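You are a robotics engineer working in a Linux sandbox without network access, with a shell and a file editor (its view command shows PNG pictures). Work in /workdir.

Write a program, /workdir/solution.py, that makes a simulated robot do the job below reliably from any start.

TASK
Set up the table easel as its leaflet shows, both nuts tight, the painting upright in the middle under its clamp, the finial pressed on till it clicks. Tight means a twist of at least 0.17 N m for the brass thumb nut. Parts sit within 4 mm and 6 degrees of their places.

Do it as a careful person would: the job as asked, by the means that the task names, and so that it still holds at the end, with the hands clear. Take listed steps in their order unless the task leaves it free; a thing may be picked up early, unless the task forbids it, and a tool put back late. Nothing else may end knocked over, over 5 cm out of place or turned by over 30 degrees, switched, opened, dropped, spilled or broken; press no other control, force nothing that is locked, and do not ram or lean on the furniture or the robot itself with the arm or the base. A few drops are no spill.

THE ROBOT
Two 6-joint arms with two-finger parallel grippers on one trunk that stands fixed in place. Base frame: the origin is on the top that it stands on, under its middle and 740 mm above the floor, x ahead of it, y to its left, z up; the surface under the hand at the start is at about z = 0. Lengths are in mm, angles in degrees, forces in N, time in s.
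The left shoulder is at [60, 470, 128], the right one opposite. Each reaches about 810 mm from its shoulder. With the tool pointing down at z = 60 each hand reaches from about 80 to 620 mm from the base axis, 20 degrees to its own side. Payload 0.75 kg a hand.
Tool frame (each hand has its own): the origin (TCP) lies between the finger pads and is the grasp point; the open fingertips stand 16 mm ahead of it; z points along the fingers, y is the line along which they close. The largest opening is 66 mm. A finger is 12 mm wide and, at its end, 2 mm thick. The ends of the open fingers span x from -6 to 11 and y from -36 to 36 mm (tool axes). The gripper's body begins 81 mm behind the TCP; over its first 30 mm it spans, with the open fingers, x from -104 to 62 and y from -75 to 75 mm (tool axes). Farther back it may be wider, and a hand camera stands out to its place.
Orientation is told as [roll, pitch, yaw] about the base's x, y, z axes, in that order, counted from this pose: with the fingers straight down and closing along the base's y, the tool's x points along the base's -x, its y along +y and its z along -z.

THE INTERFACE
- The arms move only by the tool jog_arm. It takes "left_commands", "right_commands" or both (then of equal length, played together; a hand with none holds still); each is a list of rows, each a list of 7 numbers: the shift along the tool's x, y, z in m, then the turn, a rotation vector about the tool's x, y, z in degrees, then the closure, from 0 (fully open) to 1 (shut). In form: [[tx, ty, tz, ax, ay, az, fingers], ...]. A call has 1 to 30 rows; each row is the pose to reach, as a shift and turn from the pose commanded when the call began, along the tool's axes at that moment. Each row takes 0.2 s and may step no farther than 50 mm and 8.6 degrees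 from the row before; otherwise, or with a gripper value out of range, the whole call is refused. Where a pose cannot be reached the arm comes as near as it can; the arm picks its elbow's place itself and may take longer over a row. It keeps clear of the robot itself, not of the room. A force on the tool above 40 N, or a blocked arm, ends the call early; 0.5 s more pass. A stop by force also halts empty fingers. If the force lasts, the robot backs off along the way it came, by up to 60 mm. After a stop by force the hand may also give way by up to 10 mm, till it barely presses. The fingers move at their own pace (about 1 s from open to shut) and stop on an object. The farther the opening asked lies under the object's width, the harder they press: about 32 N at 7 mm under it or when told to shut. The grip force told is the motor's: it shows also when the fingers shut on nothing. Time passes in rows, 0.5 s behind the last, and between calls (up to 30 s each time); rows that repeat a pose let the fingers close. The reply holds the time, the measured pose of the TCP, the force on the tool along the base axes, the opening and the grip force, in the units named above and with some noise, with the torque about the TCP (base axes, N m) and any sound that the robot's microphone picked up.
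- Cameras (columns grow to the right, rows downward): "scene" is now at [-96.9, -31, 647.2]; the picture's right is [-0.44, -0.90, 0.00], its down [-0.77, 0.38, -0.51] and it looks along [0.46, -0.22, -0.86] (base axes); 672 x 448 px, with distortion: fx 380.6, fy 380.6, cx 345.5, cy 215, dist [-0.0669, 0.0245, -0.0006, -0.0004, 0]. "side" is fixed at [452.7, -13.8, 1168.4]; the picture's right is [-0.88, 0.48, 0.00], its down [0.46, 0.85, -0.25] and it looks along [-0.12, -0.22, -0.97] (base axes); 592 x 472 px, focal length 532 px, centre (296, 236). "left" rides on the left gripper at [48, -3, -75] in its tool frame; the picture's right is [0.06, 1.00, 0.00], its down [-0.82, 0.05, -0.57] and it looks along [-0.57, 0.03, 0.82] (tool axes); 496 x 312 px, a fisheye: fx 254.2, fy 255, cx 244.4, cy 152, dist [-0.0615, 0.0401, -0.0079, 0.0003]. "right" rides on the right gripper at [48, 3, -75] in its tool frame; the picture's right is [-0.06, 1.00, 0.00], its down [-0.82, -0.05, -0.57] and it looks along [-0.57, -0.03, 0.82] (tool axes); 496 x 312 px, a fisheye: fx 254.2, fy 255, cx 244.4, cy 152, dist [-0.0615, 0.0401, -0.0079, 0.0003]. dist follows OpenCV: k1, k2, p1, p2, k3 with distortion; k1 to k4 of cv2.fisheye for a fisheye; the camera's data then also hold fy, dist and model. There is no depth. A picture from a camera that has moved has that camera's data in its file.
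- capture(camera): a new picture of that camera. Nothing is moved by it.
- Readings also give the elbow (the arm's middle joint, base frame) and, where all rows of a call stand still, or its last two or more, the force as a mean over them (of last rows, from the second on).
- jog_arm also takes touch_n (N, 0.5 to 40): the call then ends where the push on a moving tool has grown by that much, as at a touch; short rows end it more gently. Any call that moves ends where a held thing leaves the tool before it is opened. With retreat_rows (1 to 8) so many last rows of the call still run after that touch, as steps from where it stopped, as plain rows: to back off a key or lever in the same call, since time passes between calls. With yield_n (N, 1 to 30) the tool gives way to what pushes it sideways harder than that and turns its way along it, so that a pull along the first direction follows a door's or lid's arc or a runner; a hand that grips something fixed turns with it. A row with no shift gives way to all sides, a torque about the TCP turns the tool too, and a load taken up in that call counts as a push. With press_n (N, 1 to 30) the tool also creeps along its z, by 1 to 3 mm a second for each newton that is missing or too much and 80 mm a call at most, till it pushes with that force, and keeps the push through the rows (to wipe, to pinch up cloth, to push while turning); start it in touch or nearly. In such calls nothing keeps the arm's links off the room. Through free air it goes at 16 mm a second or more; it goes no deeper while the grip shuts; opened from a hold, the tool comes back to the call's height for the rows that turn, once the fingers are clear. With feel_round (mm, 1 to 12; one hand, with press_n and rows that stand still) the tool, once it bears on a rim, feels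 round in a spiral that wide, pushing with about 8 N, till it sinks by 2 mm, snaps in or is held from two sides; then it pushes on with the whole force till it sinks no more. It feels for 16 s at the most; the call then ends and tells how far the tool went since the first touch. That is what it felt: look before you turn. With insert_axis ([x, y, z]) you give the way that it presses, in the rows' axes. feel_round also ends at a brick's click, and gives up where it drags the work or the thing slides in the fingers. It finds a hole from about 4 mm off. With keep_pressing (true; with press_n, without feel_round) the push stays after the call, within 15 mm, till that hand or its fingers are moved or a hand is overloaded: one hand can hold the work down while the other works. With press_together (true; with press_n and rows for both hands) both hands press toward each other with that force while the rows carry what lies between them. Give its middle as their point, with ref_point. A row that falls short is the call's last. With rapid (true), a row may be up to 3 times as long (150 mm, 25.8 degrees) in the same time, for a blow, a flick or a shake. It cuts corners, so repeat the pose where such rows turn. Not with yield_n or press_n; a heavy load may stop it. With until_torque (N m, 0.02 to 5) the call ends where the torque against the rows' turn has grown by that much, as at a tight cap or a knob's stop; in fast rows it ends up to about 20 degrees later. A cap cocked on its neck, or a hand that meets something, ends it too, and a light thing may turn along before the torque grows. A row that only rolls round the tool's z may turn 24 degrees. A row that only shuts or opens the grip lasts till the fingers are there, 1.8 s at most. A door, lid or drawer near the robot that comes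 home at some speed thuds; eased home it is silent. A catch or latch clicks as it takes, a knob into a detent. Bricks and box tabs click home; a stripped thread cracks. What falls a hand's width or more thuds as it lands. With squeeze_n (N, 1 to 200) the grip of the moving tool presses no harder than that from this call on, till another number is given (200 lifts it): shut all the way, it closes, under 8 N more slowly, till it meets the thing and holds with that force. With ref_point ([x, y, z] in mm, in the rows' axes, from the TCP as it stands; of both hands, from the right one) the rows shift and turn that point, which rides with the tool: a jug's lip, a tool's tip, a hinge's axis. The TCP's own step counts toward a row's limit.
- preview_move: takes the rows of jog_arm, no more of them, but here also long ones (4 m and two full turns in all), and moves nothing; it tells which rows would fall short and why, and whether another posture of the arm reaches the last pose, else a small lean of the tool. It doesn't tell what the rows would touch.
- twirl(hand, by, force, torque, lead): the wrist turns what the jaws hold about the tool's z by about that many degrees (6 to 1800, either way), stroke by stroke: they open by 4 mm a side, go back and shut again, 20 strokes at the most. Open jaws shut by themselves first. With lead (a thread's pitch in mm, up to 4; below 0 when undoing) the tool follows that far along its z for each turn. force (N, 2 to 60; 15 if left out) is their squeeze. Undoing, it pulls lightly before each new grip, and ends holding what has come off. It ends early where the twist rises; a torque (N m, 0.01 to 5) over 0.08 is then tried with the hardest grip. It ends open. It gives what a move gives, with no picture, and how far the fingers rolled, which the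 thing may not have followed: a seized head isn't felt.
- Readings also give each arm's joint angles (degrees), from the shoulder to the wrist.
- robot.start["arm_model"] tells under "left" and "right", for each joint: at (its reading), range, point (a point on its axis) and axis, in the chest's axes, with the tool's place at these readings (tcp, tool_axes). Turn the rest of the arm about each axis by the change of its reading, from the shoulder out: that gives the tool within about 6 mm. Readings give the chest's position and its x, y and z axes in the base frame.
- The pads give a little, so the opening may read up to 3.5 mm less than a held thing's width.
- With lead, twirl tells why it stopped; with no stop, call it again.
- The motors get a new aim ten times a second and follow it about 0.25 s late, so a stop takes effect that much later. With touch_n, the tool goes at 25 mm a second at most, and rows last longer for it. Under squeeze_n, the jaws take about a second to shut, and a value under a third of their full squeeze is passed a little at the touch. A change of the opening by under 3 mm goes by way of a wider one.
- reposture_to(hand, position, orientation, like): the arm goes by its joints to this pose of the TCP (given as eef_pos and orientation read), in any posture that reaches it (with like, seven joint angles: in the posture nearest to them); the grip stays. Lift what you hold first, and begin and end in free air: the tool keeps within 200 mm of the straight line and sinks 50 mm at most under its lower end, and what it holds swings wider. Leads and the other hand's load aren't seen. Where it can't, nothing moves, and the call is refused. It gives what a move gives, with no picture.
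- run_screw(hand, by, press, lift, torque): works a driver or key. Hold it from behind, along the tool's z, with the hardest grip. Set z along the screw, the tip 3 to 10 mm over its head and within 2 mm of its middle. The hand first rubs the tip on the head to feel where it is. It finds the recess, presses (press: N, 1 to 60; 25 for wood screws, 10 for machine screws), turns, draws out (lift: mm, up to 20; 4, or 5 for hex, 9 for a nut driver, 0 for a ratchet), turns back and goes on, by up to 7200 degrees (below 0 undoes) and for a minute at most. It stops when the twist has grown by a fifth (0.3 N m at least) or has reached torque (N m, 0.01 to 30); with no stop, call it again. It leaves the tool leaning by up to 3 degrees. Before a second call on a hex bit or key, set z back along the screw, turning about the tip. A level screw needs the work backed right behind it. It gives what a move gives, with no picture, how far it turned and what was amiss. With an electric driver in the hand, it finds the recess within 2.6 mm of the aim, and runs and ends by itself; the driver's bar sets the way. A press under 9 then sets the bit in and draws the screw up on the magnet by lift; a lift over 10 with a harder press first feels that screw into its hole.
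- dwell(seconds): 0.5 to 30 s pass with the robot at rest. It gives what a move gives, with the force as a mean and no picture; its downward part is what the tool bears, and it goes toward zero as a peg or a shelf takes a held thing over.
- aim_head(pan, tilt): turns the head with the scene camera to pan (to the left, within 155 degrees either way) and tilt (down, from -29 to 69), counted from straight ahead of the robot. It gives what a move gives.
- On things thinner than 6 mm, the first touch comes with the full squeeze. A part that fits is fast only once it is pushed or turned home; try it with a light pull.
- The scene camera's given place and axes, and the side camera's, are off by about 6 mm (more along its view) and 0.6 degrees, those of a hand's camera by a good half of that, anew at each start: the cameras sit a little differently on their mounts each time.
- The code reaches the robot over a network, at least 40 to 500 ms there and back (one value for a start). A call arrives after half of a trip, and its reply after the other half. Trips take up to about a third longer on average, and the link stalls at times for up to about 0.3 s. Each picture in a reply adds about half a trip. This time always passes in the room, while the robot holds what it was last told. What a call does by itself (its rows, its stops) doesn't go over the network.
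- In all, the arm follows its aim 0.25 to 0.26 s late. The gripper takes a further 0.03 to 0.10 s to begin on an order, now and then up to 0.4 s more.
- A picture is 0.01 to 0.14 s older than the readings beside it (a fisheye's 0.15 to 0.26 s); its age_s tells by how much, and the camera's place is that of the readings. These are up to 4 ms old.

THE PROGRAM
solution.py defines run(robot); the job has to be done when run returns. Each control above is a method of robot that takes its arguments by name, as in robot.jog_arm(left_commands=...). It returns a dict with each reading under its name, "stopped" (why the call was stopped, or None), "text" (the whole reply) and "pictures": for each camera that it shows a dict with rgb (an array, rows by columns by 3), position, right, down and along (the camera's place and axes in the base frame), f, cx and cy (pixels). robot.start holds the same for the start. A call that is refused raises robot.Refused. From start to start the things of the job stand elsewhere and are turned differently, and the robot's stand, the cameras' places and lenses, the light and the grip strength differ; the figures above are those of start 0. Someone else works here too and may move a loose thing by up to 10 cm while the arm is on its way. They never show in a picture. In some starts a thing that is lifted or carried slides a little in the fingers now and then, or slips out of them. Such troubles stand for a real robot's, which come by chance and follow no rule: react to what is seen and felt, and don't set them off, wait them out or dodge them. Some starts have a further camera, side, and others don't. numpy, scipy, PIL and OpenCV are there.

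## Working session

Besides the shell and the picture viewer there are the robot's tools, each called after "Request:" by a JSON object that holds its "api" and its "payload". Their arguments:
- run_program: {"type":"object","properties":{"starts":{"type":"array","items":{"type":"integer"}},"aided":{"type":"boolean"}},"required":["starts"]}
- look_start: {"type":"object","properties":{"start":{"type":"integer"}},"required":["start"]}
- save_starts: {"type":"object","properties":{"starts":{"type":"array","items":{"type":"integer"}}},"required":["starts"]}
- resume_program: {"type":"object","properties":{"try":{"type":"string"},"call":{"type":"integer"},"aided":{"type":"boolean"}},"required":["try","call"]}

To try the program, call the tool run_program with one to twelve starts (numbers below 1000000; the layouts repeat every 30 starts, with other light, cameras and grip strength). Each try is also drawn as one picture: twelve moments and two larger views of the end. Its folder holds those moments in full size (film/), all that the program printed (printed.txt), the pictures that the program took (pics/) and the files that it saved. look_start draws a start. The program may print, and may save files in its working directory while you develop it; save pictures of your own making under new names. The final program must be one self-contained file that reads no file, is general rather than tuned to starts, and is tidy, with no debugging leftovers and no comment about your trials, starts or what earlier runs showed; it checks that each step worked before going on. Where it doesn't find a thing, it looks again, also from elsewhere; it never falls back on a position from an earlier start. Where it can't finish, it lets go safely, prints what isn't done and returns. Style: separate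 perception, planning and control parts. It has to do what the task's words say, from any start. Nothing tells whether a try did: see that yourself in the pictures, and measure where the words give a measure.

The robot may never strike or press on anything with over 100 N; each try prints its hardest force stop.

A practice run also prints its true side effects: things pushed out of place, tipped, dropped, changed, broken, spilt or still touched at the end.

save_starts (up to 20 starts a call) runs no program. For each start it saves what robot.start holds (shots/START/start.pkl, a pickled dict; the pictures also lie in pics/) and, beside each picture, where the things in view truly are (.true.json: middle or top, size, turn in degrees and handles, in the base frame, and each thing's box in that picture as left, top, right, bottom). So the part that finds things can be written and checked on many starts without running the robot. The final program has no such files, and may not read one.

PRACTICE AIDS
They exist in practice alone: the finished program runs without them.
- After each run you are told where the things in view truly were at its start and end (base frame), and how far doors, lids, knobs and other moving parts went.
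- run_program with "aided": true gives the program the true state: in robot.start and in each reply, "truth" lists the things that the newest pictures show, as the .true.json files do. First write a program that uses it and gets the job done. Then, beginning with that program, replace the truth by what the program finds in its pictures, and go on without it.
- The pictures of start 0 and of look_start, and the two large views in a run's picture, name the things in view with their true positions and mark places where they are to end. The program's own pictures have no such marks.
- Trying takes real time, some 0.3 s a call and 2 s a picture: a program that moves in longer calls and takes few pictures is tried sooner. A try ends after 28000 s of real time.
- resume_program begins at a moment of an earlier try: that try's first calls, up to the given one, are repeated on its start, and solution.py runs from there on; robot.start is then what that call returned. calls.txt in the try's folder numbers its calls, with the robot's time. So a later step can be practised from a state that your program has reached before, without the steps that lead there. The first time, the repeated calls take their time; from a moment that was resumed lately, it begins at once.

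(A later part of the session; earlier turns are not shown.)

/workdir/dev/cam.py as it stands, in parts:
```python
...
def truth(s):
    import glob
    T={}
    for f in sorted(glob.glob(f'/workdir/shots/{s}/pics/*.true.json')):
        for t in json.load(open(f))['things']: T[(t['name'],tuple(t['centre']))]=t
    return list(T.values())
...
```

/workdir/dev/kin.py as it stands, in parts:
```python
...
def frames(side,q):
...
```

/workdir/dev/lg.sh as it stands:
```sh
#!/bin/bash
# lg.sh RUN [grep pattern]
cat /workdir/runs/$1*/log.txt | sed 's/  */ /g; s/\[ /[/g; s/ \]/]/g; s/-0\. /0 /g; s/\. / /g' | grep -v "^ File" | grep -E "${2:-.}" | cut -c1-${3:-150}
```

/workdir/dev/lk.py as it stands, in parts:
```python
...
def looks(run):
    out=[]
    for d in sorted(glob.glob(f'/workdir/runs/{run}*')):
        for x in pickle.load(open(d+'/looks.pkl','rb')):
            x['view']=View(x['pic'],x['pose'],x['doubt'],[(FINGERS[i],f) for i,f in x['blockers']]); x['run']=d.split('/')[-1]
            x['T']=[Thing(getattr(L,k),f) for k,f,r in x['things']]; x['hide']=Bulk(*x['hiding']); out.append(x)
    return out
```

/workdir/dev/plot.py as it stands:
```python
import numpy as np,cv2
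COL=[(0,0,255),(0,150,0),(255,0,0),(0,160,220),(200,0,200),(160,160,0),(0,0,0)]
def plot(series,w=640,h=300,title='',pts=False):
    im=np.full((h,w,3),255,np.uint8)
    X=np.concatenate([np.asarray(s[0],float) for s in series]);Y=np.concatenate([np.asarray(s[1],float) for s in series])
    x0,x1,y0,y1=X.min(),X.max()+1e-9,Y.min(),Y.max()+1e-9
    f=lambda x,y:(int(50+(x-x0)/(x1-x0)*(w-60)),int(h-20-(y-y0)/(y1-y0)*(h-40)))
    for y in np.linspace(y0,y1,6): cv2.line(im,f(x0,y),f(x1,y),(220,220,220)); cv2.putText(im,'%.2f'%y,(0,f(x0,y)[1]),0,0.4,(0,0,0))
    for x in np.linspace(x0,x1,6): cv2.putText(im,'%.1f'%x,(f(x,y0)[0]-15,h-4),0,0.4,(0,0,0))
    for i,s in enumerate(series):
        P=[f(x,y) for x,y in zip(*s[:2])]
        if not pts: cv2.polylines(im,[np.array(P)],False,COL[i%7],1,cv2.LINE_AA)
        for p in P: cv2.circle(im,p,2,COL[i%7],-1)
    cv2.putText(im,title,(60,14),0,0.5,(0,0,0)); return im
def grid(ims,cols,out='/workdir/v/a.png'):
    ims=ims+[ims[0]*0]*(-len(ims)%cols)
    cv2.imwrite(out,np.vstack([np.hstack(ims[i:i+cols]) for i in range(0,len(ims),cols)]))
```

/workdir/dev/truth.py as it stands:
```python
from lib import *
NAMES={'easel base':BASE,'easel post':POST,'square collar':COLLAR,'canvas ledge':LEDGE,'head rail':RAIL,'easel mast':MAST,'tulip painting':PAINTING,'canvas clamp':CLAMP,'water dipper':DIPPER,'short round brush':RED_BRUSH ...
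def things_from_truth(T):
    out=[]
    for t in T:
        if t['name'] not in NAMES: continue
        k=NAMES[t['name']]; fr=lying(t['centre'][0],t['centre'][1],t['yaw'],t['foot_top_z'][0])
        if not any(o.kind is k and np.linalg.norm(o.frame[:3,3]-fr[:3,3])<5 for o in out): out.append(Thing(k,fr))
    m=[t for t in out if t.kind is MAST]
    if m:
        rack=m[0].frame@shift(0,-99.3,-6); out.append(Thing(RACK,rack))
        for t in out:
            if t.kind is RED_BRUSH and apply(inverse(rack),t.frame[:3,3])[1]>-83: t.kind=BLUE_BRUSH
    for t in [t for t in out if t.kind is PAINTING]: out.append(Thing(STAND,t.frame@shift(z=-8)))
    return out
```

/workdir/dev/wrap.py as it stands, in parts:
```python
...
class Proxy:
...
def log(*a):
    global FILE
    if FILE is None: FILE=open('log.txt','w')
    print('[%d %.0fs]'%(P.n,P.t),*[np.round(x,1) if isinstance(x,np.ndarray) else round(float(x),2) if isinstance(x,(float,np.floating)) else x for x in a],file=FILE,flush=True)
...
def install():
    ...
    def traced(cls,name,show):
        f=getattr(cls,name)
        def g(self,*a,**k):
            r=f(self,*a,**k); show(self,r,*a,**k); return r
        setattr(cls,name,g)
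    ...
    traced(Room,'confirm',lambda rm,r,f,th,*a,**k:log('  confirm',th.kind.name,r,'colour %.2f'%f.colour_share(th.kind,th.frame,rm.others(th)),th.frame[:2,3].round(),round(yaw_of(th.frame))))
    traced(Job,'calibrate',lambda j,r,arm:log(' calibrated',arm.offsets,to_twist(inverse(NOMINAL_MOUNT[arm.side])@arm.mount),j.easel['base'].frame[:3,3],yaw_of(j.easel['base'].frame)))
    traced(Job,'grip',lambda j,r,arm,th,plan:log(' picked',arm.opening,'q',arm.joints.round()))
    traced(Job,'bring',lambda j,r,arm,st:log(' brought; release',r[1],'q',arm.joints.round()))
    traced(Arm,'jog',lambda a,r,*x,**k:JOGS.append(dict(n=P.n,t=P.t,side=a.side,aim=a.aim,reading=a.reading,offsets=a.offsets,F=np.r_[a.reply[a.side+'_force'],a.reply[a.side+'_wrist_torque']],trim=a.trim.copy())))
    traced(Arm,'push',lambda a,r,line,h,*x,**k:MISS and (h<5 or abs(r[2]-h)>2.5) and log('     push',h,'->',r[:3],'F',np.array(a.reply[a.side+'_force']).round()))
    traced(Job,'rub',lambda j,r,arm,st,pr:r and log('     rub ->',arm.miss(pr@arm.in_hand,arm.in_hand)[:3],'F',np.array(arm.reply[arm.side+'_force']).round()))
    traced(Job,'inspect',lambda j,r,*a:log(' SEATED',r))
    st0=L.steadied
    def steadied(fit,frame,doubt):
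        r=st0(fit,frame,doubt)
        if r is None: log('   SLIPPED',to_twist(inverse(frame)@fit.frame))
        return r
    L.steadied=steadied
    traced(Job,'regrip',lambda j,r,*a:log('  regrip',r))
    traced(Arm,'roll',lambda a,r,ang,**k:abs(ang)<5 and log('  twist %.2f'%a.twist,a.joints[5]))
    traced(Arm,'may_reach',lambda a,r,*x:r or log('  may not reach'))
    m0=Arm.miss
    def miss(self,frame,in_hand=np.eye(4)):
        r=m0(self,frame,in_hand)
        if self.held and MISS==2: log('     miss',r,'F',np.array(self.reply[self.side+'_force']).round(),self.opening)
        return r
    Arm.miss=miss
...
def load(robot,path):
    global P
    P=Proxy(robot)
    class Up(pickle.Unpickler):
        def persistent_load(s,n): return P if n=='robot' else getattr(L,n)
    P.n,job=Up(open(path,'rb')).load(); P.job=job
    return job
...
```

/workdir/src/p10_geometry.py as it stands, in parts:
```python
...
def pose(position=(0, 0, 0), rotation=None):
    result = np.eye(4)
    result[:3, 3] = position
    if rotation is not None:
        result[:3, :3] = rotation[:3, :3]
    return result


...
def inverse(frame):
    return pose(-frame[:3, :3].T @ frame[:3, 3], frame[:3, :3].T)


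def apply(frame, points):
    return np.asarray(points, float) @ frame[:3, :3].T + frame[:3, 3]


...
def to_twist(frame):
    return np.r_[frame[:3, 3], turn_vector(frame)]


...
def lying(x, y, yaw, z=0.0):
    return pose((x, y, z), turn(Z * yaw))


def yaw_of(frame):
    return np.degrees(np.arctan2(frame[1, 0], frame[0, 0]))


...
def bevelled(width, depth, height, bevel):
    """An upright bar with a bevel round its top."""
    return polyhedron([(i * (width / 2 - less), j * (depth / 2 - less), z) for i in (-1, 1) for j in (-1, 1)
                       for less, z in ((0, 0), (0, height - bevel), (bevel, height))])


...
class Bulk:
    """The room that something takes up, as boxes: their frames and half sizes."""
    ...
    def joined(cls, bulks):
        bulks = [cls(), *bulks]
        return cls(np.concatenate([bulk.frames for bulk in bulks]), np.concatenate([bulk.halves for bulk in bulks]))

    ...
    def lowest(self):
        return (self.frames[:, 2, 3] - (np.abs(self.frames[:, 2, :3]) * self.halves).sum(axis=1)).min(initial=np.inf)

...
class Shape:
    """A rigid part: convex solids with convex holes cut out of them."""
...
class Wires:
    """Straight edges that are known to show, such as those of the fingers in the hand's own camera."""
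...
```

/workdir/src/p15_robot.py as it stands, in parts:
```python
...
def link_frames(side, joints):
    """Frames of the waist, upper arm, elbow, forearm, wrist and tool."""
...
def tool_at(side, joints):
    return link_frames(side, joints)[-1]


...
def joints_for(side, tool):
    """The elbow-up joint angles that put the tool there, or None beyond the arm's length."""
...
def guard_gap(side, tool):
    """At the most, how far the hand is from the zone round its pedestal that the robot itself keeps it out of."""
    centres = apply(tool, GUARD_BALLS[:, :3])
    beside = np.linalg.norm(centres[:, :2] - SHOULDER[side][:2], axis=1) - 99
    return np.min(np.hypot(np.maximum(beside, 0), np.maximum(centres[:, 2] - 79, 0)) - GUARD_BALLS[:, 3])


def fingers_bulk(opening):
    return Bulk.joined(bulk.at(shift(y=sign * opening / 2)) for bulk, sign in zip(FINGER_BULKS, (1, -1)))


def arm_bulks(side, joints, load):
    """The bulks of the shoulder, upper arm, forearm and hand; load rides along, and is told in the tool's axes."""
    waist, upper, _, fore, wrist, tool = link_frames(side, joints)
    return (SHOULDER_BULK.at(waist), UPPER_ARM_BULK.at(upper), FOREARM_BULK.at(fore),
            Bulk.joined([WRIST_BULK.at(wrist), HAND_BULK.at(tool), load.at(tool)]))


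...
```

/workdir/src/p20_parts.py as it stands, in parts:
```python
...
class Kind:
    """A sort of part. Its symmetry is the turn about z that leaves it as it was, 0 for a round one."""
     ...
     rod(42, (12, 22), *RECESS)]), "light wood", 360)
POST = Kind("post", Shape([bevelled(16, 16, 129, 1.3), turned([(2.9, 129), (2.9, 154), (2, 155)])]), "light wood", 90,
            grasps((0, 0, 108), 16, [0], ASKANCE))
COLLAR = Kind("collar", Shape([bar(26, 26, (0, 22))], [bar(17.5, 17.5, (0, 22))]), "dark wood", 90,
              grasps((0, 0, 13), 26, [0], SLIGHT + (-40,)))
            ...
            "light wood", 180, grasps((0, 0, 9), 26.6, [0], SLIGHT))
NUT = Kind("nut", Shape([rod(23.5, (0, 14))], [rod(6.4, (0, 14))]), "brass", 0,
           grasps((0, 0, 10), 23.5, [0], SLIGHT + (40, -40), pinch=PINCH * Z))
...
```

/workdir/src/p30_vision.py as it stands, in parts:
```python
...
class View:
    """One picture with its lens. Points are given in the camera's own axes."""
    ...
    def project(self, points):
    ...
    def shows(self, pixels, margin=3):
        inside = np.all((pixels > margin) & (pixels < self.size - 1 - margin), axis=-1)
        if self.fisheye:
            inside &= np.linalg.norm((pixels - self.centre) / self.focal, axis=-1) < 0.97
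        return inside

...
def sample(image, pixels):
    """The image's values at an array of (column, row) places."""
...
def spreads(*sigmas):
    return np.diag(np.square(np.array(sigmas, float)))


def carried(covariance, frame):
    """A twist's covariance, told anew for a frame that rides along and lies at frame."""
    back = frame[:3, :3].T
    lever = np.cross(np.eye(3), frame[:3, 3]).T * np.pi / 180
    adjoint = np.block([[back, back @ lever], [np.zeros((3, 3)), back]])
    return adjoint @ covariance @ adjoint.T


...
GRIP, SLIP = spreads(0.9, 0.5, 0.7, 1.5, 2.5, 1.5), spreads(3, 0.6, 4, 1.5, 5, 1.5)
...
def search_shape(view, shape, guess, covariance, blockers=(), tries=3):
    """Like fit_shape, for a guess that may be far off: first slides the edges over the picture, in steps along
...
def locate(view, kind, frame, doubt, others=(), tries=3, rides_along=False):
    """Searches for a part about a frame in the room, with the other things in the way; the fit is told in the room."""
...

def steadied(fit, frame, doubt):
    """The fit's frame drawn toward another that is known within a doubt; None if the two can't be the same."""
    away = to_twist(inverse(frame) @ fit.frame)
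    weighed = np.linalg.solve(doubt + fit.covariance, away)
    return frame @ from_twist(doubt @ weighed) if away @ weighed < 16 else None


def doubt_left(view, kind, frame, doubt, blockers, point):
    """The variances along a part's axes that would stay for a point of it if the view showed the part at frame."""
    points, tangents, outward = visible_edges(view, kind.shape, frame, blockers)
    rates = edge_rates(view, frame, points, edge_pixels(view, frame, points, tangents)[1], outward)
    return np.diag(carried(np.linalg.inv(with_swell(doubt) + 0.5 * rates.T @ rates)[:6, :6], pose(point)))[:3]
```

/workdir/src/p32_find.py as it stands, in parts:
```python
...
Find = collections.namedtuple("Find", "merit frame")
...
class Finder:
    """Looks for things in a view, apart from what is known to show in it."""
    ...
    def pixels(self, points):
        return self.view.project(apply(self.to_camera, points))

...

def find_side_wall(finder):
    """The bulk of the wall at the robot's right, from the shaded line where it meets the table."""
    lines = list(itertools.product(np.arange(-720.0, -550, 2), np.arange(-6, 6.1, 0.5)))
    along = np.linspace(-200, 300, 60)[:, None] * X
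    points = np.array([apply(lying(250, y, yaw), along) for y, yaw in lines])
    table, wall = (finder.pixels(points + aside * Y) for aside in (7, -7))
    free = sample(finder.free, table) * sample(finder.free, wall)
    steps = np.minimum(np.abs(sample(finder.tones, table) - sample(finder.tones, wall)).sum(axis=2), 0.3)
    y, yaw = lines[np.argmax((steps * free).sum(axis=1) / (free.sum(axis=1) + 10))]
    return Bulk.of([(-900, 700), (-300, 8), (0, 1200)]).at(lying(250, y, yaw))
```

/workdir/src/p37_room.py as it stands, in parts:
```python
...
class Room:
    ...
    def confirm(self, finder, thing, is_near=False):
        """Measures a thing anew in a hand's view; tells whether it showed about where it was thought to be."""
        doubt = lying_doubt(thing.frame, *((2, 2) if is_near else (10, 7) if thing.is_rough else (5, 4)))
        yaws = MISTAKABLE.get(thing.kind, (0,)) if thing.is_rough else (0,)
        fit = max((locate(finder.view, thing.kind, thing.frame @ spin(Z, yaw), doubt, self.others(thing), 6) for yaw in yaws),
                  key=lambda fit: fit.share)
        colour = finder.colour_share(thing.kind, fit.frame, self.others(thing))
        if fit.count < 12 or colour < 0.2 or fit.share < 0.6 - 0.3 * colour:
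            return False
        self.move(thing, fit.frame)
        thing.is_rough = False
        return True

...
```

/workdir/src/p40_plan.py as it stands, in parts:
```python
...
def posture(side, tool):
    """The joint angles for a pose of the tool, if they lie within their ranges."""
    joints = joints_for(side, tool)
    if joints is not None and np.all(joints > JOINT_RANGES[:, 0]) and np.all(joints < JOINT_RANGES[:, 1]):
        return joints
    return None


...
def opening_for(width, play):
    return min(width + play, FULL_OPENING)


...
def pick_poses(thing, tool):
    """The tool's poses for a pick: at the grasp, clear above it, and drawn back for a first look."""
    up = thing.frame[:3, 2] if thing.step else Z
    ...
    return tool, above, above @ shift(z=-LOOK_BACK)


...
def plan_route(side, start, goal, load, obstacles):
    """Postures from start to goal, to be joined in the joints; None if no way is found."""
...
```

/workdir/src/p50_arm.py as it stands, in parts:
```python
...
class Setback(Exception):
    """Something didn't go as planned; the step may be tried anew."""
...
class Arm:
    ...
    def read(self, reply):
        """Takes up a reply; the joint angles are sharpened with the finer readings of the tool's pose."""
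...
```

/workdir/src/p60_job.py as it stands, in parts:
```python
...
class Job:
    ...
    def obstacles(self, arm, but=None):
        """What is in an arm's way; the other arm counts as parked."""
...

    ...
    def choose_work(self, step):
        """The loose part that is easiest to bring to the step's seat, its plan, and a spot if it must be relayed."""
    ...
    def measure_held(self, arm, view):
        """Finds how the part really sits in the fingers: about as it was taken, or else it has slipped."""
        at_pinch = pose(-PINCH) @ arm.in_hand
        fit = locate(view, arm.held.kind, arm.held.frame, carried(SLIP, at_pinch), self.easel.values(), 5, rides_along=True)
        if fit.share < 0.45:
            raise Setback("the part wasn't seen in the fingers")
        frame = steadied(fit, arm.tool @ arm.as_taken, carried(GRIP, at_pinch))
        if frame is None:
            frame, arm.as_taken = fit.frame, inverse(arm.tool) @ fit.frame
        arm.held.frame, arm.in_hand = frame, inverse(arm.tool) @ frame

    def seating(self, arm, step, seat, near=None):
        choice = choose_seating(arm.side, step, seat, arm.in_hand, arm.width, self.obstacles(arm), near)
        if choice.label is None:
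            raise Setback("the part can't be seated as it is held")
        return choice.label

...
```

```bash
cd /workdir && python3 - <<'EOF'
p='src/p20_parts.py'; s=open(p).read()
s=s.replace("Shape([bevelled(16, 16, 129, 1.3), turned","Shape([bevelled(15.7, 15.7, 129, 1.3), turned")
s=s.replace("Shape([rod(23.5, (0, 14))], [rod(6.4, (0, 14))])","Shape([rod(23.4, (3, 14)), rod(12, (0, 3))], [rod(6.3, (0, 14))])")
s=s.replace("Shape([bar(26, 26, (0, 22))], [bar(17.5, 17.5, (0, 22))])","Shape([bar(25.8, 25.8, (0, 22))], [bar(17.3, 17.3, (0, 22))])")
open(p,'w').write(s)
p='src/p30_vision.py'; s=open(p).read()
s=s[:s.index("def steadied(")]+s[s.index("def doubt_left("):]
open(p,'w').write(s)
p='src/p60_job.py'; s=open(p).read()
old=s[s.index("        at_pinch = pose(-PINCH) @ arm.in_hand"):s.index("    def seating(")]
new='''        firm, slipped = (locate(view, arm.held.kind, arm.tool @ in_hand, carried(doubt, pose(-PINCH) @ in_hand),
                                self.easel.values(), tries, rides_along=True)
                         for in_hand, doubt, tries in ((arm.as_taken, GRIP, 2), (arm.in_hand, SLIP, 6)))
        has_slipped = slipped.evidence > firm.evidence + 0.2 * slipped.count + 3
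        fit = slipped if has_slipped else firm
        if fit.share < 0.45:
            raise Setback("the part wasn't seen in the fingers")
        arm.held.frame, arm.in_hand = fit.frame, inverse(arm.tool) @ fit.frame
        if has_slipped:
            arm.as_taken = arm.in_hand

'''
s=s.replace(old,new)
open(p,'w').write(s)
p='src/p37_room.py'; s=open(p).read()
s=s.replace("if fit.count < 12 or colour < 0.2 or fit.share < 0.6 - 0.3 * colour:","if fit.count < 12 or fit.share < 0.66 - 0.36 * colour or colour < 0.2 and fit.count < 35:")
s=s.replace("key=lambda fit: fit.share)","key=lambda fit: fit.evidence)")
open(p,'w').write(s)
p='dev/wrap.py'; s=open(p).read()
a=s.index("    st0=L.steadied"); b=s.index("    traced(Job,'regrip'")
s=s[:a]+'''    mh=Job.measure_held
    def measure_held(j,arm,view):
        t=arm.as_taken; mh(j,arm,view)
        if arm.as_taken is not t: log('   SLIPPED',to_twist(pose(-PINCH)@arm.as_taken@inverse(t)@pose(PINCH)))
    Job.measure_held=measure_held
'''+s[b:]
open(p,'w').write(s)
EOF
dev/lg.sh 035_start106 . 250 | sed -n '/STEP 7/,$p' | head -5; dev/lg.sh 035_start111 . 400 | sed -n '/STEP 7/,$p' | head -8; dev/lg.sh 035_start104 . 160 | awk -F'[[ ]' '$2>385' | grep -v twist | head -30
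```

```text
[324 604s] STEP 7 right nut
[324 604s] work [188.3 -451 -0.1] right cost 5.63 tilt -0.0 w 23.5 
[325 611s] reply jog_arm the right upper arm leant on something, up to 26 N / stops so far: 1 / stopped in row 12 (right hand): the arm was blocked; the commanded pose is now the measured one
[325 611s] ing, plan.tool)[2]))
 ~~~~~~~^^^^^^^^^^^^^^^^^^^^^^^^^^^^^^^^^^^^^^^^^^^^^^^^^^^^^^^^^
[403 688s] STEP 7 right nut
[403 688s] work [196.2 -492.4 -0.1] right cost 4.46 tilt -0.0 w 23.5 
[405 696s] fit nut 0.88/70 [-0.9 1.4 -0.2 0 0 0.]
[405 696s] confirm nut True colour 0.98 [195 -491.] 0
[406 696s] may not reach
[406 696s] work [195.3 -491 -0.2] right cost 6.24 tilt -0.0 w 23.5 
[408 702s] fit nut 0.75/60 [0.2 0.1 -0.1 0 0 -0.]
[408 702s] confirm nut True colour 0.95 [196 -491.] 0
[397 663s] fit nut 0.47/39 [-5.4 -2.8 2.2 0.1 -0.5 -0.]
[404 672s] regrip 3.6
[405 674s] reply jog_arm stopped in row 3 (right hand): the held thing left the tool; the commanded pose is now the measured one
[419 686s] fit nut 0.23/19 [2.3 2 -0.6 -0.1 0.1 0.]
[419 686s] Traceback (most recent call last):
 log('STEP',i,STEPS[i].name); job.mount(STEPS[i]); save(job,i+1)
 ~~~~~~~~~^^^^^^^^^^
 self.screw_on(arm, step)
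 ~~~~~~~~~~~~~^^^^^^^^^^^
 height = self.regrip(arm, nut, step)
 r=f(self,*a,**k); show(self,r,*a,**k); return r
 raise Setback("the nut has left its stud")
lib.Setback: the nut has left its stud
```

```bash
cd /workdir && dev/lg.sh 035_start104 . 130 | awk -F'[[ ]' '$2>300' | grep -v "^ " | head -50;  dev/lg.sh 035_start111 . 400 | sed -n '/STEP 7/,$p' | sed -n 9,20p; cat > dev/jq.py <<'EOF'
import sys,glob,pickle,numpy as np; sys.path.insert(0,'/workdir/dev')
from lib import *
np.set_printoptions(precision=1,suppress=True,linewidth=200)
J=pickle.load(open(glob.glob(f'/workdir/runs/{sys.argv[1]}*')[0]+'/jogs.pkl','rb'))
for j in J:
    if int(sys.argv[2])<=j['n']<=int(sys.argv[3]): print(j['n'],'q',j['reading'],'aimq',joints_for(j['side'],j['aim']).round(1),'tcp',tool_at(j['side'],j['reading'])[:3,3],'F',j['F'].round(2))
EOF
tail -3 runs/035_start106/calls.txt | cut -c1-600
```

```text
[303 528s] fit nut 0.82/53 [0.1 1.6 -1.7 2.4 -0.1 -0.]
[303 528s] fit base 0.94/136 [0.3 -0.4 -0.2 0 0 -0.]
[303 528s] fit post 1.00/19 [0 0 0 0 0.1 0.]
[304 531s] brought; release 0.0 q [54 18 69 7 101 -43.]
[307 535s] push -4.0 -> [-0.4 1.1 -2.7] F [2 3 0.]
[308 537s] push -6.5 -> [-0.9 0.4 -6.2] F [0 1 0.]
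[309 537s] fit nut 0.87/59 [0.1 1.4 -1.4 3.8 -0.3 -0.]
[313 544s] fit nut 0.54/44 [0.3 -0.8 0.5 0 0.2 -0.]
[317 550s] regrip 5.47
[321 558s] fit nut 0.68/56 [1.2 -0.3 0.3 0.1 0 -0.]
[324 562s] regrip 5.39
[328 570s] fit nut 0.63/51 [0.3 0 -0.4 0.1 -0.2 -0.]
[331 574s] regrip 5.34
[335 582s] fit nut 0.65/52 [0.5 -0.3 -0.6 0.2 -0.4 -0.]
[338 586s] regrip 4.44
[342 594s] fit nut 0.68/54 [0.7 -1.4 -1.7 0 -0.3 0.]
[347 600s] regrip 4.4
[351 608s] fit nut 0.65/53 [0.2 -0.9 -0.5 0 -0.2 0.]
[354 612s] regrip 3.8
[358 620s] fit nut 0.63/51 [0.1 -0.1 -0.9 0.1 -0.3 -0.]
[360 623s] regrip 3.12
[361 626s] reply jog_arm stopped in row 13 (right hand): the torque grew by the amount asked; the commanded pose is now the measur
[362 627s] twist 0.01 101.73
[363 628s] twist 0.16 104.04
[364 629s] twist 0.29 106.51
[365 630s] twist 0.32 109.42
[366 631s] twist 0.35 112.33
[367 632s] twist 0.33 115.33
[368 632s] twist 0.30 118.32
[369 633s] twist 0.20 122.12
[370 634s] twist 0.33 124.22
[371 635s] twist 0.26 128.0
[372 636s] twist 0.05 127.24
[375 641s] fit nut 0.63/51 [-2.3 -3.7 -0.9 0.4 -0.2 0.]
[382 650s] regrip 2.03
[383 651s] reply jog_arm stopped in row 2 (right hand): the torque grew by the amount asked; the commanded pose is now the measure
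[384 652s] twist -0.03 -154.22
[385 653s] twist 0.02 -151.31
[386 654s] twist -0.02 -148.41
[387 654s] twist -0.02 -145.29
[388 655s] twist 0.01 -142.31
[389 656s] twist 0.05 -139.39
[390 657s] twist 0.01 -136.11
[391 658s] twist -0.00 -133.39
[392 659s] twist 0.01 -130.41
[393 660s] twist 0.02 -127.18
[394 660s] twist 0.00 -128.58
[397 663s] fit nut 0.47/39 [-5.4 -2.8 2.2 0.1 -0.5 -0.]
[404 672s] regrip 3.6
[405 674s] reply jog_arm stopped in row 3 (right hand): the held thing left the tool; the commanded pose is now the measured one
[409 702s] may not reach
[409 702s] work [195.5 -490.9 -0.3] right cost 7.1 tilt -0.0 w 23.5 
[411 707s] fit nut 0.89/72 [0.1 0.3 -0.1 0 0 -0.]
[411 707s] confirm nut True colour 0.97 [196 -491.] 0
[412 707s] may not reach
[412 707s] work [195.6 -490.6 -0.5] right cost 8.39 tilt -0.0 w 23.5 
[414 711s] fit nut 0.79/64 [-0.1 -0.1 -0.1 0 0 -0.]
[414 711s] confirm nut True colour 0.97 [195 -491.] 0
[417 716s] fit nut 0.75/61 [0.1 0.2 -0.2 0 0 0.]
[417 716s] confirm nut True colour 0.89 [196 -491.] 0
[418 718s] reply jog_arm right hand out of reach, approached as far as the arm can: row 2 (row 2: the arm would meet the robot's body; short by 11.0 mm and 1.0 degrees)
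[419 719s] Traceback (most recent call last):
323 604.4 s jog_arm
324 604.6 s capture
325 610.8 s jog_arm
```

```bash
cd /workdir && ls runs/035_start106/film/ | tr '\n' ' '; python3 dev/dx.py 2 1.0 035_start106:f11 035_start106:f10; python3 dev/jq.py 035_start106 322 326; python3 - <<'EOF'
import sys; sys.path.insert(0,'/workdir/dev')
import wrap as W
from lib import *
np.set_printoptions(precision=1,suppress=True,linewidth=200)
class R: start={}
job=W.load(R,'/workdir/runs/035_start106/ck_7.pkl'); arm=job.arms['right']
th,plan,spot=job.choose_work(STEPS[7])
q=posture('right',pick_poses(th,plan.tool)[2]); print(q,[posture('right',t) for t in pick_poses(th,plan.tool)])
print(plan_route('right',arm.joints,q,arm.load,job.obstacles(arm)))
print(job.room.fixtures.frames[-1][:3,3],job.room.fixtures.halves[-1])
EOF
```

```text
00_0s.png 01_39s.png 02_71s.png 03_100s.png 04_128s.png 05_161s.png 06_204s.png 07_255s.png 08_321s.png 09_403s.png 10_499s.png 11_611s.png 323 q [ 69.4  -7.2 100.5 -25.5  68.3 114. ] aimq [ 69.6  -8.6 100.5 -26.   68.2 114. ] tcp [ 270.  -137.8  244.2] F [ 1.5  3.8  1.3 -0.1  0.1 -0.1]
[  8.4 -40.6 151.9   0.   68.7  -6.6] [array([  8.4, -29.2, 160.9,   0. ,  48.4,  -6.6]), array([  8.4, -33.9, 158.3,   0. ,  55.5,  -6.6]), array([  8.4, -40.6, 151.9,   0. ,  68.7,  -6.6])]
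[array([ 69.3,  -7.1, 100.4, -25.3,  67.6, 109.8]), array([  8.4, -44.2, 143.6,   0. ,  80.6,  -6.6]), array([  8.4, -40.6, 151.9,   0. ,  68.7,  -6.6])]
[ 150. -774.  600.] [800. 154. 600.]
```

View /workdir/v/a.png

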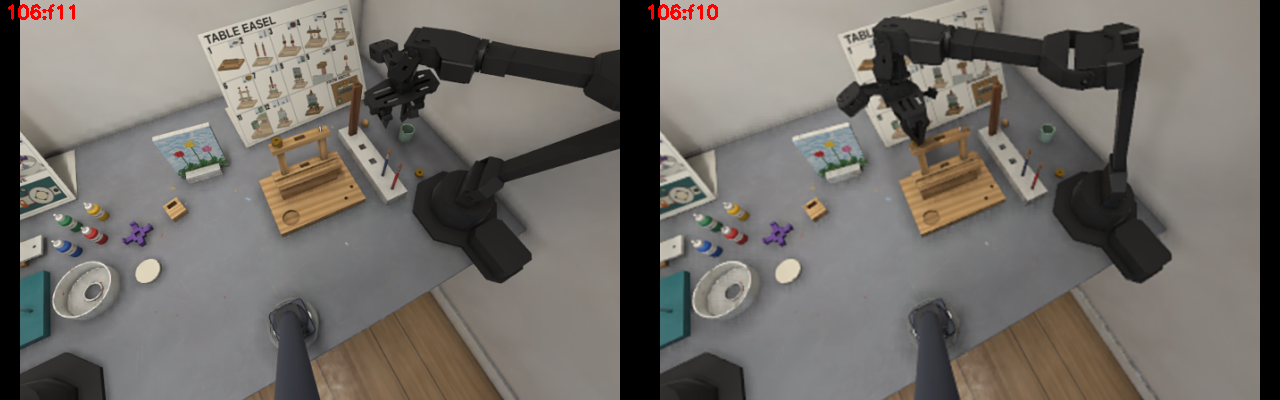

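```bash
cd /workdir && python3 - <<'EOF'
import sys,pickle; sys.path.insert(0,'/workdir/dev')
import wrap as W
from lib import *
np.set_printoptions(precision=1,suppress=True,linewidth=200)
class R: start={}
job=W.load(R,'/workdir/runs/035_start106/ck_7.pkl'); arm=job.arms['right']
wall=Bulk(job.room.fixtures.frames[-1:],job.room.fixtures.halves[-1:]); print(yaw_of(wall.frames[0]), job.head_error)
a=np.array([ 69.3,  -7.1, 100.4, -25.3,  67.6, 109.8]); b=np.array([  8.4, -44.2, 143.6,   0. ,  80.6,  -6.6])
for s in np.linspace(0,1,11):
    q=a+s*(b-a); bl=arm_bulks('right',q,Bulk()); print(q[:3],[round(x.gap(wall)) for x in bl],link_frames('right',q)[2][:3,3],apply(link_frames('right',q)[1],(0,0,300)))
Ls=pickle.load(open('runs/035_start106/looks.pkl','rb')); l=Ls[0]; v=View(l['pic'],l['pose'])
im=cv2.resize(v.rgb[:,:,::-1].astype(np.uint8),None,fx=2,fy=2,interpolation=cv2.INTER_CUBIC)
pts=apply(wall.frames[0],np.array([(x,146,-600) for x in range(-300,600,20)]))
for u in v.project(apply(inverse(v.pose),pts))*2: cv2.circle(im,(int(u[0]),int(u[1])),2,(0,0,255),-1)
cv2.imwrite('v/a.png',im[0:896,600:])
EOF
```

```text
0.0 [-5.8 10.  -0. ]
[ 69.3  -7.1 100.4] [60, 60, 60, 60] [  67.8 -449.4  433.1] [  46.9 -504.7  425.7]
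[ 63.2 -10.8 104.7] [60, 60, 60, 60] [  61.  -468.   433.8] [  34.6 -520.2  422.7]
[ 57.1 -14.5 109. ] [60, 58, 60, 60] [  50.5 -484.8  433.3] [  19.2 -533.2  418.4]
[ 51.  -18.2 113.4] [60, 47, 60, 60] [  36.5 -499.   431.6] [   1.  -543.   412.9]
[ 44.9 -21.9 117.7] [60, 36, 60, 60] [  19.8 -510.2  428.5] [ -19.3 -549.2  406.3]
[ 38.8 -25.6 122. ] [60, 29, 60, 60] [   0.7 -517.8  424.2] [ -41.1 -551.5  398.4]
[ 32.8 -29.4 126.3] [60, 27, 55, 60] [ -20.  -521.5  418.7] [ -63.7 -549.6  389.5]
[ 26.7 -33.1 130.6] [60, 31, 54, 60] [ -41.7 -521.1  411.9] [ -86.3 -543.5  379.4]
[ 20.6 -36.8 135. ] [60, 39, 58, 60] [ -63.5 -516.4  403.9] [-108.2 -533.1  368.3]
[ 14.5 -40.5 139.3] [60, 52, 60, 60] [ -84.8 -507.4  394.8] [-128.6 -518.7  356.2]
[  8.4 -44.2 143.6] [60, 60, 60, 60] [-104.7 -494.3  384.6] [-146.9 -500.6  343.1]
```

View /workdir/v/a.png

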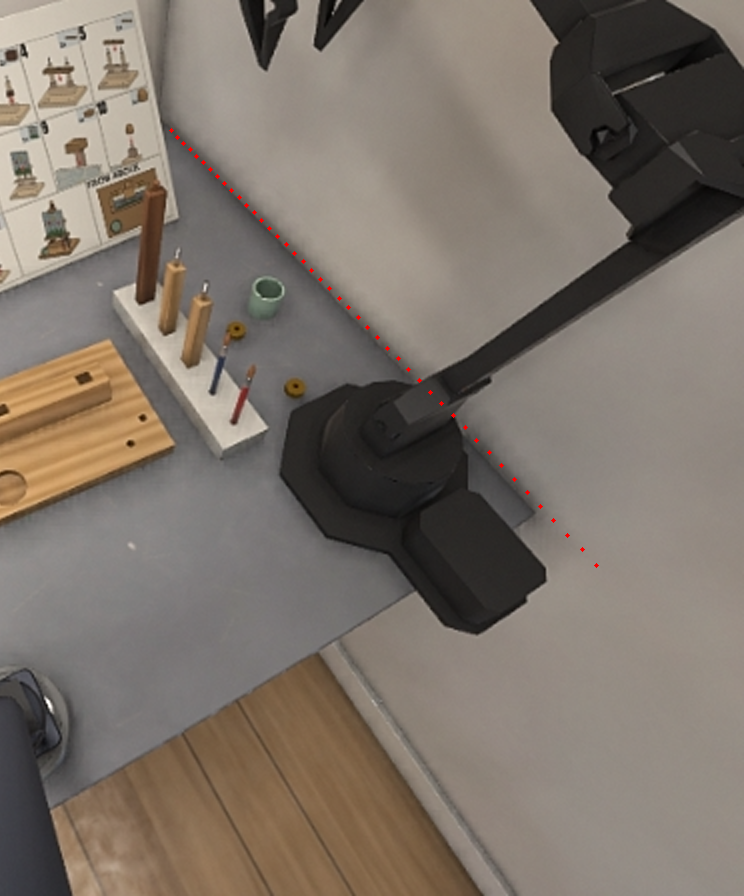

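```bash
cd /workdir && python3 - <<'EOF'
import sys,pickle; sys.path.insert(0,'/workdir/dev')
import wrap as W
from lib import *
Ls=pickle.load(open('runs/035_start106/looks.pkl','rb')); ims=[]
for l in Ls[1:]:
    v=View(l['pic'],l['pose'])
    pts=np.array([(x,-610,0) for x in range(0,600,20)])
    if v.shows(v.project(apply(inverse(v.pose),pts))).sum()<12: continue
    im=cv2.resize(v.rgb[:,:,::-1].astype(np.uint8),None,fx=1.5,fy=1.5,interpolation=cv2.INTER_CUBIC)
    for dy,c in((20,(0,255,0)),(0,(0,0,255)),(-20,(255,0,0))):
        for u in v.project(apply(inverse(v.pose),pts+dy*Y))*1.5: cv2.circle(im,(int(u[0]),int(u[1])),2,c,-1)
    ims.append(im); print(l['n'])
cv2.imwrite('v/a.png',np.hstack(ims[:2]))
EOF
```

```text
22
30
33
57
60
240
243
```

View /workdir/v/a.png

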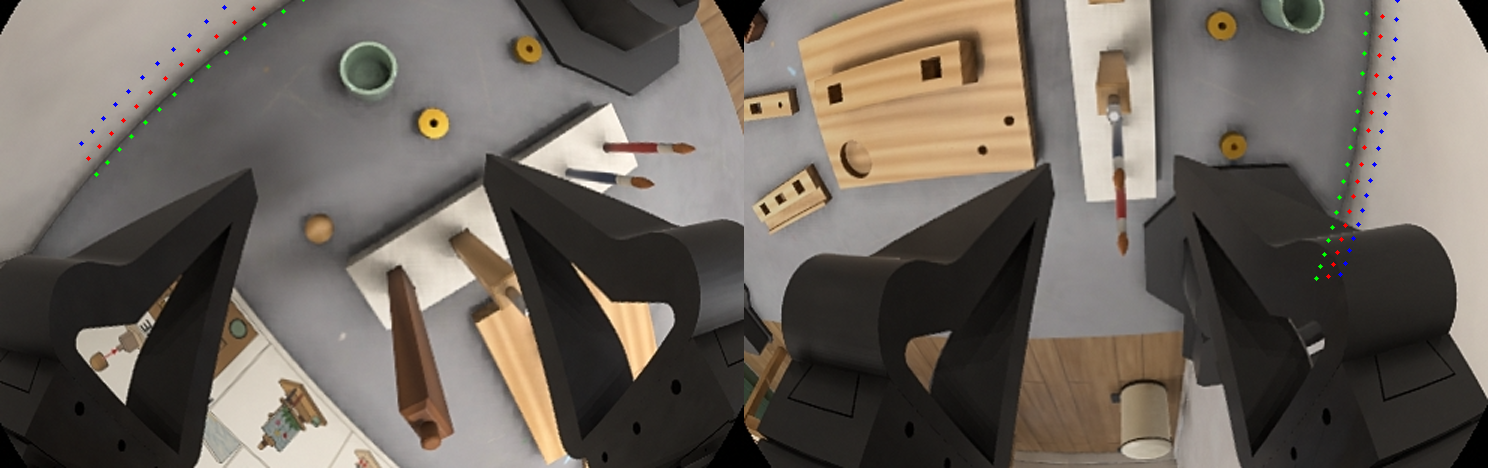

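```bash
cd /workdir && python3 - <<'EOF'
p='src/p32_find.py'; s=open(p).read()
s=s[:s.index("def find_side_wall")]+'''def find_side_wall(finder):
    """The shaded line where the wall at the robot's right meets the table, as the x axis of a frame."""
    frames = [lying(250, y, yaw) for y, yaw in itertools.product(np.arange(-720.0, -550, 2), np.arange(-6, 6.1, 0.5))]
    points = np.array([apply(frame, np.linspace(-200, 300, 60)[:, None] * X) for frame in frames])
    table, wall = (finder.pixels(points + aside * Y) for aside in (7, -7))
    free = np.prod([sample(finder.free, pixels) * finder.view.shows(pixels) for pixels in (table, wall)], axis=0)
    steps = np.minimum(np.abs(sample(finder.tones, table) - sample(finder.tones, wall)).sum(axis=2), 0.3)
    merits = (steps * free).sum(axis=1) / (free.sum(axis=1) + 20) / 0.3
    return Find(merits.max(), frames[merits.argmax()])
'''
open(p,'w').write(s)
EOF
cat dev/lk.py; cat > /tmp/t.py <<'EOF'
import sys,glob,pickle; sys.path.insert(0,'/workdir/dev')
from lib import *
for d in sorted(glob.glob('/workdir/runs/035*')):
    out=[]
    for l in pickle.load(open(d+'/looks.pkl','rb'))[:8]:
        if not len(l['hiding'][0]): continue
        v=View(l['pic'],l['pose'],blockers=[(FINGERS[a],b) for a,b in l['blockers']]); f=Finder(v,Bulk(*l['hiding'])); r=find_side_wall(f)
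        out.append('%.2f:%d/%.1f'%(r.merit,r.frame[1,3],yaw_of(r.frame)))
    print(d[-3:],*out)
EOF
python3 /tmp/t.py
```

```text
import sys; sys.path.insert(0,'/workdir/dev')
from lib import *
import glob, lib as L
def looks(run):
    out=[]
    for d in sorted(glob.glob(f'/workdir/runs/{run}*')):
        for x in pickle.load(open(d+'/looks.pkl','rb')):
            x['view']=View(x['pic'],x['pose'],x['doubt'],[(FINGERS[i],f) for i,f in x['blockers']]); x['run']=d.split('/')[-1]
            x['T']=[Thing(getattr(L,k),f) for k,f,r in x['things']]; x['hide']=Bulk(*x['hiding']); out.append(x)
    return out
100 0.71:-608/-1.0 0.00:-720/-6.0 0.33:-584/-2.5 0.18:-576/-4.5 0.67:-612/2.0 0.00:-720/-6.0
101 0.71:-642/0.0 0.55:-642/3.5 0.00:-720/-6.0 0.66:-646/2.5 0.62:-646/1.0 0.00:-720/-6.0
102 0.71:-638/0.5 0.00:-720/-6.0 0.63:-646/-1.5 0.25:-656/4.5 0.66:-650/1.5 0.56:-648/0.0
103 0.71:-594/1.5 0.00:-720/-6.0 0.00:-720/-6.0 0.58:-602/-4.5
104 0.71:-616/0.0 0.00:-720/-6.0 0.62:-600/2.5 0.00:-720/-6.0 0.00:-720/-6.0
105 0.72:-664/-0.5 0.00:-720/-6.0 0.55:-650/3.5 0.62:-650/-2.5
106 0.71:-628/0.0 0.00:-720/-6.0 0.56:-596/-0.5 0.00:-720/-6.0 0.00:-720/-6.0 0.00:-720/-6.0
107 0.71:-610/0.0 0.00:-720/-6.0 0.41:-606/-3.0 0.39:-622/6.0 0.00:-720/-6.0 0.39:-608/4.0
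108 0.71:-654/0.0 0.53:-644/0.0 0.00:-720/-6.0 0.63:-648/3.0 0.62:-648/-0.5 0.00:-720/-6.0 0.65:-658/0.5
110 0.70:-644/-1.0 0.55:-648/-1.0 0.00:-720/-6.0 0.56:-656/0.0 0.00:-720/-6.0
111 0.71:-664/1.0 0.53:-658/-2.0 0.00:-720/-6.0 0.00:-720/-6.0 0.62:-662/-0.5 0.12:-552/-6.0
112 0.71:-644/-1.0 0.31:-584/0.0 0.00:-720/-6.0 0.09:-552/-4.5 0.24:-552/-2.0
```

```bash
cd /workdir && cat > /tmp/t.py <<'EOF'
import sys,glob,pickle; sys.path.insert(0,'/workdir/dev')
from lib import *
WF=Kind('wall',Wires([[(x,0,0),(x+100,0,0)] for x in range(-200,300,100)]),[],0) if 0 else None
FOOT=Wires([[(x,0,0),(x+100,0,0)] for x in range(-200,300,100)])
for d in sorted(glob.glob('/workdir/runs/035*')):
    out=[]; wall=None
    for l in pickle.load(open(d+'/looks.pkl','rb'))[:8]:
        if not len(l['hiding'][0]): continue
        v=View(l['pic'],l['pose'],blockers=[(FINGERS[a],b) for a,b in l['blockers']])
        if wall is None: r=find_side_wall(Finder(v,Bulk(*l['hiding']))); wall=r.frame; out.append('%d/%.1f'%(r.frame[1,3],yaw_of(r.frame))); continue
        f=search_shape(v,FOOT,inverse(v.pose)@wall,spreads(.1,15,.1,.1,.1,1),v.blockers); fr=v.pose@f.frame
        if f.count: out.append('%.2f/%d:%d/%.1f'%(f.share,f.count,fr[1,3],yaw_of(fr)))
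    print(d[-3:],*out)
EOF
python3 /tmp/t.py
```

```text
100 -608/-1.0 0.97/156:-610/-0.3
101 -642/0.0 0.99/95:-638/-0.0 0.99/145:-636/0.2 0.90/112:-648/0.2
102 -638/0.5 0.92/122:-641/0.4 1.00/28:-649/0.4 0.99/147:-642/0.1 0.94/99:-641/-0.1
103 -594/1.5 0.96/140:-611/-0.4
104 -616/0.0 0.97/120:-605/-0.0
105 -664/-0.5 1.00/90:-659/-0.6 0.89/110:-658/-0.6
106 -628/0.0 0.97/99:-596/-0.2
107 -610/0.0 0.91/73:-598/0.5 1.00/51:-595/0.3 0.93/74:-598/0.7
108 -654/0.0 0.91/81:-649/0.7 0.99/139:-648/0.4 0.89/109:-650/0.4 1.00/171:-655/0.1
110 -644/-1.0 0.93/92:-642/-0.7 0.98/121:-653/-0.4
111 -664/1.0 0.96/86:-662/-0.7 0.91/112:-663/-1.1
112 -644/-1.0
```

```bash
cd /workdir && cat dev/t_plan.py; dev/lg.sh 035_start103 . 130 | grep -E "confirm|find|missing" | head -40 | cut -c1-90
```

```text
import sys,time; sys.path.insert(0,'/workdir/dev')
from lib import *
from truth import things_from_truth
for s in map(int,sys.argv[1:]) if len(sys.argv)>1 else range(30):
    things=things_from_truth(C.truth(s)); base=[t for t in things if t.kind is BASE][0]; base.step=BASE_STEP; easel={'base':base}; out=[]; t0=time.time()
    for st in STEPS:
        seat=seat_for(st,easel); best=None
        for th in [t for t in things if t.kind is st.kind and t.step is None]:
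            obs=Bulk.joined([FIXTURES,Bulk.of([(-600,900),(-900,-592 if s%30 in (10,13,14,16,17,23,24,28) else -640),(0,1200)])]+[t.bulk for t in things if t is not th])
            for side in SIDES:
                p=plan_transfer(side,th,st,seat,obs)
                if best is None or p.cost<best[0].cost: best=(p,th,obs)
                if p.cost<11: break
        if best is None: out.append('?'); th=Thing(st.kind,seat); things.append(th)
        else:
            p,th,obs=best
            if p.grasp is None:
                r=min((plan_relay(side,th,st,seat,obs) for side in SIDES),key=lambda r:r[0].cost)
                out.append('%s:NONE'%st.kind.name[:3] if r[1] is None else '%s:RELAY-%s%.1f(%d,%d)'%(st.kind.name[:3],r[0].side[0],r[0].cost,*r[1][:2,3]))
            else:
                like,rel=choose_seating(p.side,st,seat,inverse(p.grasp.tool),p.grasp.width,obs).label
                g=p.grasp.tool; tilt=np.degrees(np.arctan2(g[2,0],-g[2,2]))
                if p.cost>4.5 and (st.kind not in (COLLAR,LEDGE) or p.cost>8) or p.side=='left': out.append('%s%s:%.1f/%d%s'%(st.kind.name[:3],'(L)'*(p.side=='left'),p.cost,round(tilt),'+%d'%rel if rel else ''))
        th.frame,th.step=seat,st; easel[st.name]=th
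    print(s,' '.join(out),'%.0fs'%(time.time()-t0),flush=True)
[6 10s] find base 1.89 [246 -149 -0.] -88 up [0 0 1.]
[6 10s] find full rack 1.69 [254 -339 -0.] -95 up [0 0 1.]
[6 10s] find full stand 1.41 [438 -34 0.] -110 up [0 0 1.]
[6 10s] find leaflet 1.38 [527 -165 -0.] -88 up [0 0 1.]
[6 10s] find ledge 1.89 [185 96 -0.] -58 up [0 0 1.]
[6 10s] find dipper 1.56 [388 -444 -0.] 0 up [0 0 1.]
[6 10s] find head rail 1.84 [285 84 -0.] 84 up [0 0 1.]
[6 10s] find clamp 1.8 [416 121 0.] -122 up [0 0 1.]
[6 10s] find collar 1.84 [364 -10 -0.] 12 up [0 0 1.]
[6 10s] find collar 1.81 [362 -101 0.] 2 up [0 0 1.]
[6 10s] find finial 1.79 [423 -310 -0.] 0 up [0 0 1.]
[6 10s] find nut 1.82 [236 -453 0.] 0 up [0 0 1.]
[6 10s] find nut 1.64 [165 -457 -0.] 0 up [0 0 1.]
[20 66s] confirm rack True colour 0.92 [260 -349.] -96
[20 66s] confirm stand False colour 0.00 [448 -43.] -110
[20 66s] confirm collar True colour 0.59 [377 -20.] 9
[20 66s] confirm collar True colour 0.53 [375 -112.] 1
[20 66s] confirm finial True colour 1.00 [435 -322.] 0
[22 72s] confirm ledge True colour 0.83 [198 89.] -59
[22 72s] confirm head rail True colour 0.93 [299 75.] 84
[22 72s] confirm clamp True colour 0.83 [432 111.] -123
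[24 80s] confirm dipper True colour 0.91 [392 -457.] 0
[24 80s] confirm nut True colour 0.97 [241 -464.] 0
[24 80s] confirm nut True colour 0.95 [170 -467.] 0
[24 80s] missing [] rough ['stand', 'leaflet']
[27 94s] confirm post True colour 0.77 [251 -349.] -96
[30 99s] confirm post True colour 0.78 [251 -348.] -96
[53 143s] confirm post True colour 0.73 [306 -354.] -98
[56 146s] confirm post True colour 0.77 [306 -354.] -97
[78 195s] confirm collar True colour 1.00 [377 -20.] 9
[81 198s] confirm collar True colour 1.00 [377 -20.] 9
```

```bash
cd /workdir && cat > dev/why.py <<'EOF'
import sys; sys.path.insert(0,'/workdir/dev')
from lib import *
def why(th,things,fixtures,side='right',top=6,grasps=None):
    out=[]
    named=[(t.kind.name,t.bulk) for t in things if t is not th]+[('fix%d'%i,Bulk(fixtures.frames[i:i+1],fixtures.halves[i:i+1])) for i in range(len(fixtures.frames))]
    for g in grasps or th.kind.grasps:
        for like in th.kind.turns:
            tool=th.frame@like@g.tool
            if tool[2,2]>-.2: continue
            worst=(99,'')
            for k,t in enumerate(pick_poses(th,tool)):
                q=posture(side,t)
                if q is None: worst=(-99,'reach%d %s'%(k,None if joints_for(side,t) is None else joints_for(side,t).round())); break
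                sh,up,fo,ha=arm_bulks(side,q,Bulk()); fi=fingers_bulk(opening_for(g.width,PICK_PLAY)).at(t)
                c=[(b.gap(o)+e,'%s-%s@%d'%(n,m,k)) for n,b,e in(('upper',up,0),('fore',fo,0),('hand',ha,0),('fingers',fi,2.5)) for m,o in named]+[(guard_gap(side,t)/2+3,'guard@%d'%k),(ha.gap(Bulk.joined([sh,up])),'self@%d'%k),(ha.lowest(),'table'),(fi.lowest()+2.5,'ftable')]
                worst=min(worst,min(c))
            out.append((worst[0],'tilt %d yaw %d w %d: %.1f %s'%(np.degrees(np.arctan2(g.tool[2,0],-g.tool[2,2])),yaw_of(tool),g.width,*worst)))
    for _,o in sorted(out,reverse=True)[:top]: print('  ',side,o)
if __name__=='__main__':
    import wrap as W
    class R: start={}
    job=W.load(R,f'/workdir/runs/{sys.argv[1]}/ck_{sys.argv[2]}.pkl'); st=STEPS[int(sys.argv[2])]
    for th in job.room.things:
        if th.kind is st.kind and th.step is None:
            print(th.frame[:3,3].round(),round(yaw_of(th.frame)))
            for side in SIDES: why(th,job.room.things,job.room.fixtures,side)
EOF
python3 dev/why.py 035_start103 3; python3 dev/why.py 035_start110 4; python3 - <<'EOF'
import sys; sys.path.insert(0,'/workdir/dev')
from lib import *
from why import why
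from truth import things_from_truth
for s,k in((1,NUT),(5,NUT),(19,NUT),(26,NUT),(9,PAINTING)):
    things=things_from_truth(C.truth(s))
    th=min([t for t in things if t.kind is k],key=lambda t:np.linalg.norm(t.frame[:2,3]-(60,-470))); print(s,th.frame[:3,3],np.linalg.norm(th.frame[:2,3]-(60,-470)))
    for side in SIDES[:1+(k is PAINTING)]: why(th,things,Bulk.joined([FIXTURES,Bulk.of([(-600,900),(-900,-640),(0,1200)])]),side,3)
EOF
```

```text
[ 375. -112.   -0.] 1
   right tilt -28 yaw -89 w 26: -4.9 hand-post@2
   right tilt 27 yaw 90 w 26: -5.0 hand-post@2
   right tilt -40 yaw -89 w 26: -5.0 hand-post@2
   right tilt 14 yaw 90 w 26: -6.2 fingers-painting@1
   right tilt -15 yaw -89 w 26: -10.0 fingers-painting@1
   right tilt -15 yaw -179 w 26: -20.9 hand-painting@0
   left tilt -40 yaw 90 w 26: -23.2 hand-painting@0
   left tilt 27 yaw -89 w 26: -28.0 hand-painting@0
   left tilt -28 yaw 90 w 26: -29.6 hand-painting@0
   left tilt 27 yaw 90 w 26: -99.0 reach0 None
   left tilt 27 yaw 0 w 26: -99.0 reach0 None
   left tilt 27 yaw -179 w 26: -99.0 reach0 None
[96. -6. -1.] -90
   right tilt -15 yaw -89 w 50: -5.9 hand-fix2@2
   right tilt 0 yaw -89 w 50: -5.9 hand-fix2@2
   right tilt 14 yaw -90 w 50: -5.9 hand-fix2@2
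   right tilt -28 yaw -89 w 50: -6.6 fingers-fix1@0
   right tilt 27 yaw 90 w 50: -9.0 fingers-fix1@0
   right tilt 27 yaw -90 w 50: -99.0 reach2 [ 87.  59.  25.  -2. 123.  -4.]
   left tilt 14 yaw 90 w 50: -5.9 hand-fix2@2
   left tilt 0 yaw 90 w 50: -5.9 hand-fix2@2
   left tilt -15 yaw 89 w 50: -5.9 hand-fix2@2
   left tilt -28 yaw 89 w 50: -6.6 fingers-fix1@0
   left tilt 27 yaw -90 w 50: -9.0 fingers-fix1@0
   left tilt 27 yaw 90 w 50: -99.0 reach2 None
1 [ 175. -471.    0.] 115.00434774390054
   right tilt 0 yaw 174 w 23: -0.9 guard@0
   right tilt -40 yaw -36 w 23: -1.9 guard@0
   right tilt 0 yaw -171 w 23: -2.1 guard@0
5 [ 181. -477.    0.] 121.2023102090055
   right tilt 14 yaw 156 w 23: 2.3 hand-red brush@1
   right tilt 27 yaw 156 w 23: 2.3 hand-red brush@0
   right tilt -28 yaw -38 w 23: 0.9 guard@0
19 [ 176. -445.    0.] 118.66338946785567
   right tilt -15 yaw 34 w 23: -2.3 guard@0
   right tilt -15 yaw -11 w 23: -2.8 guard@0
   right tilt 14 yaw 169 w 23: -3.1 hand-red brush@0
26 [ 171. -421.    0.] 121.33424908079334
   right tilt 14 yaw -132 w 23: 2.0 guard@0
   right tilt -15 yaw 2 w 23: -0.7 guard@0
   right tilt 14 yaw 168 w 23: -1.8 guard@0
9 [519.  30.   8.] 678.7348525013284
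   right tilt 65 yaw 68 w 14: 60.0 fore-base@0
   right tilt 53 yaw 68 w 14: 60.0 fore-base@0
   right tilt 7 yaw 68 w 14: -99.0 reach0 None
   left tilt 7 yaw 68 w 14: -99.0 reach0 None
   left tilt 7 yaw -112 w 14: -99.0 reach0 None
   left tilt 65 yaw 68 w 14: -99.0 reach0 None
```

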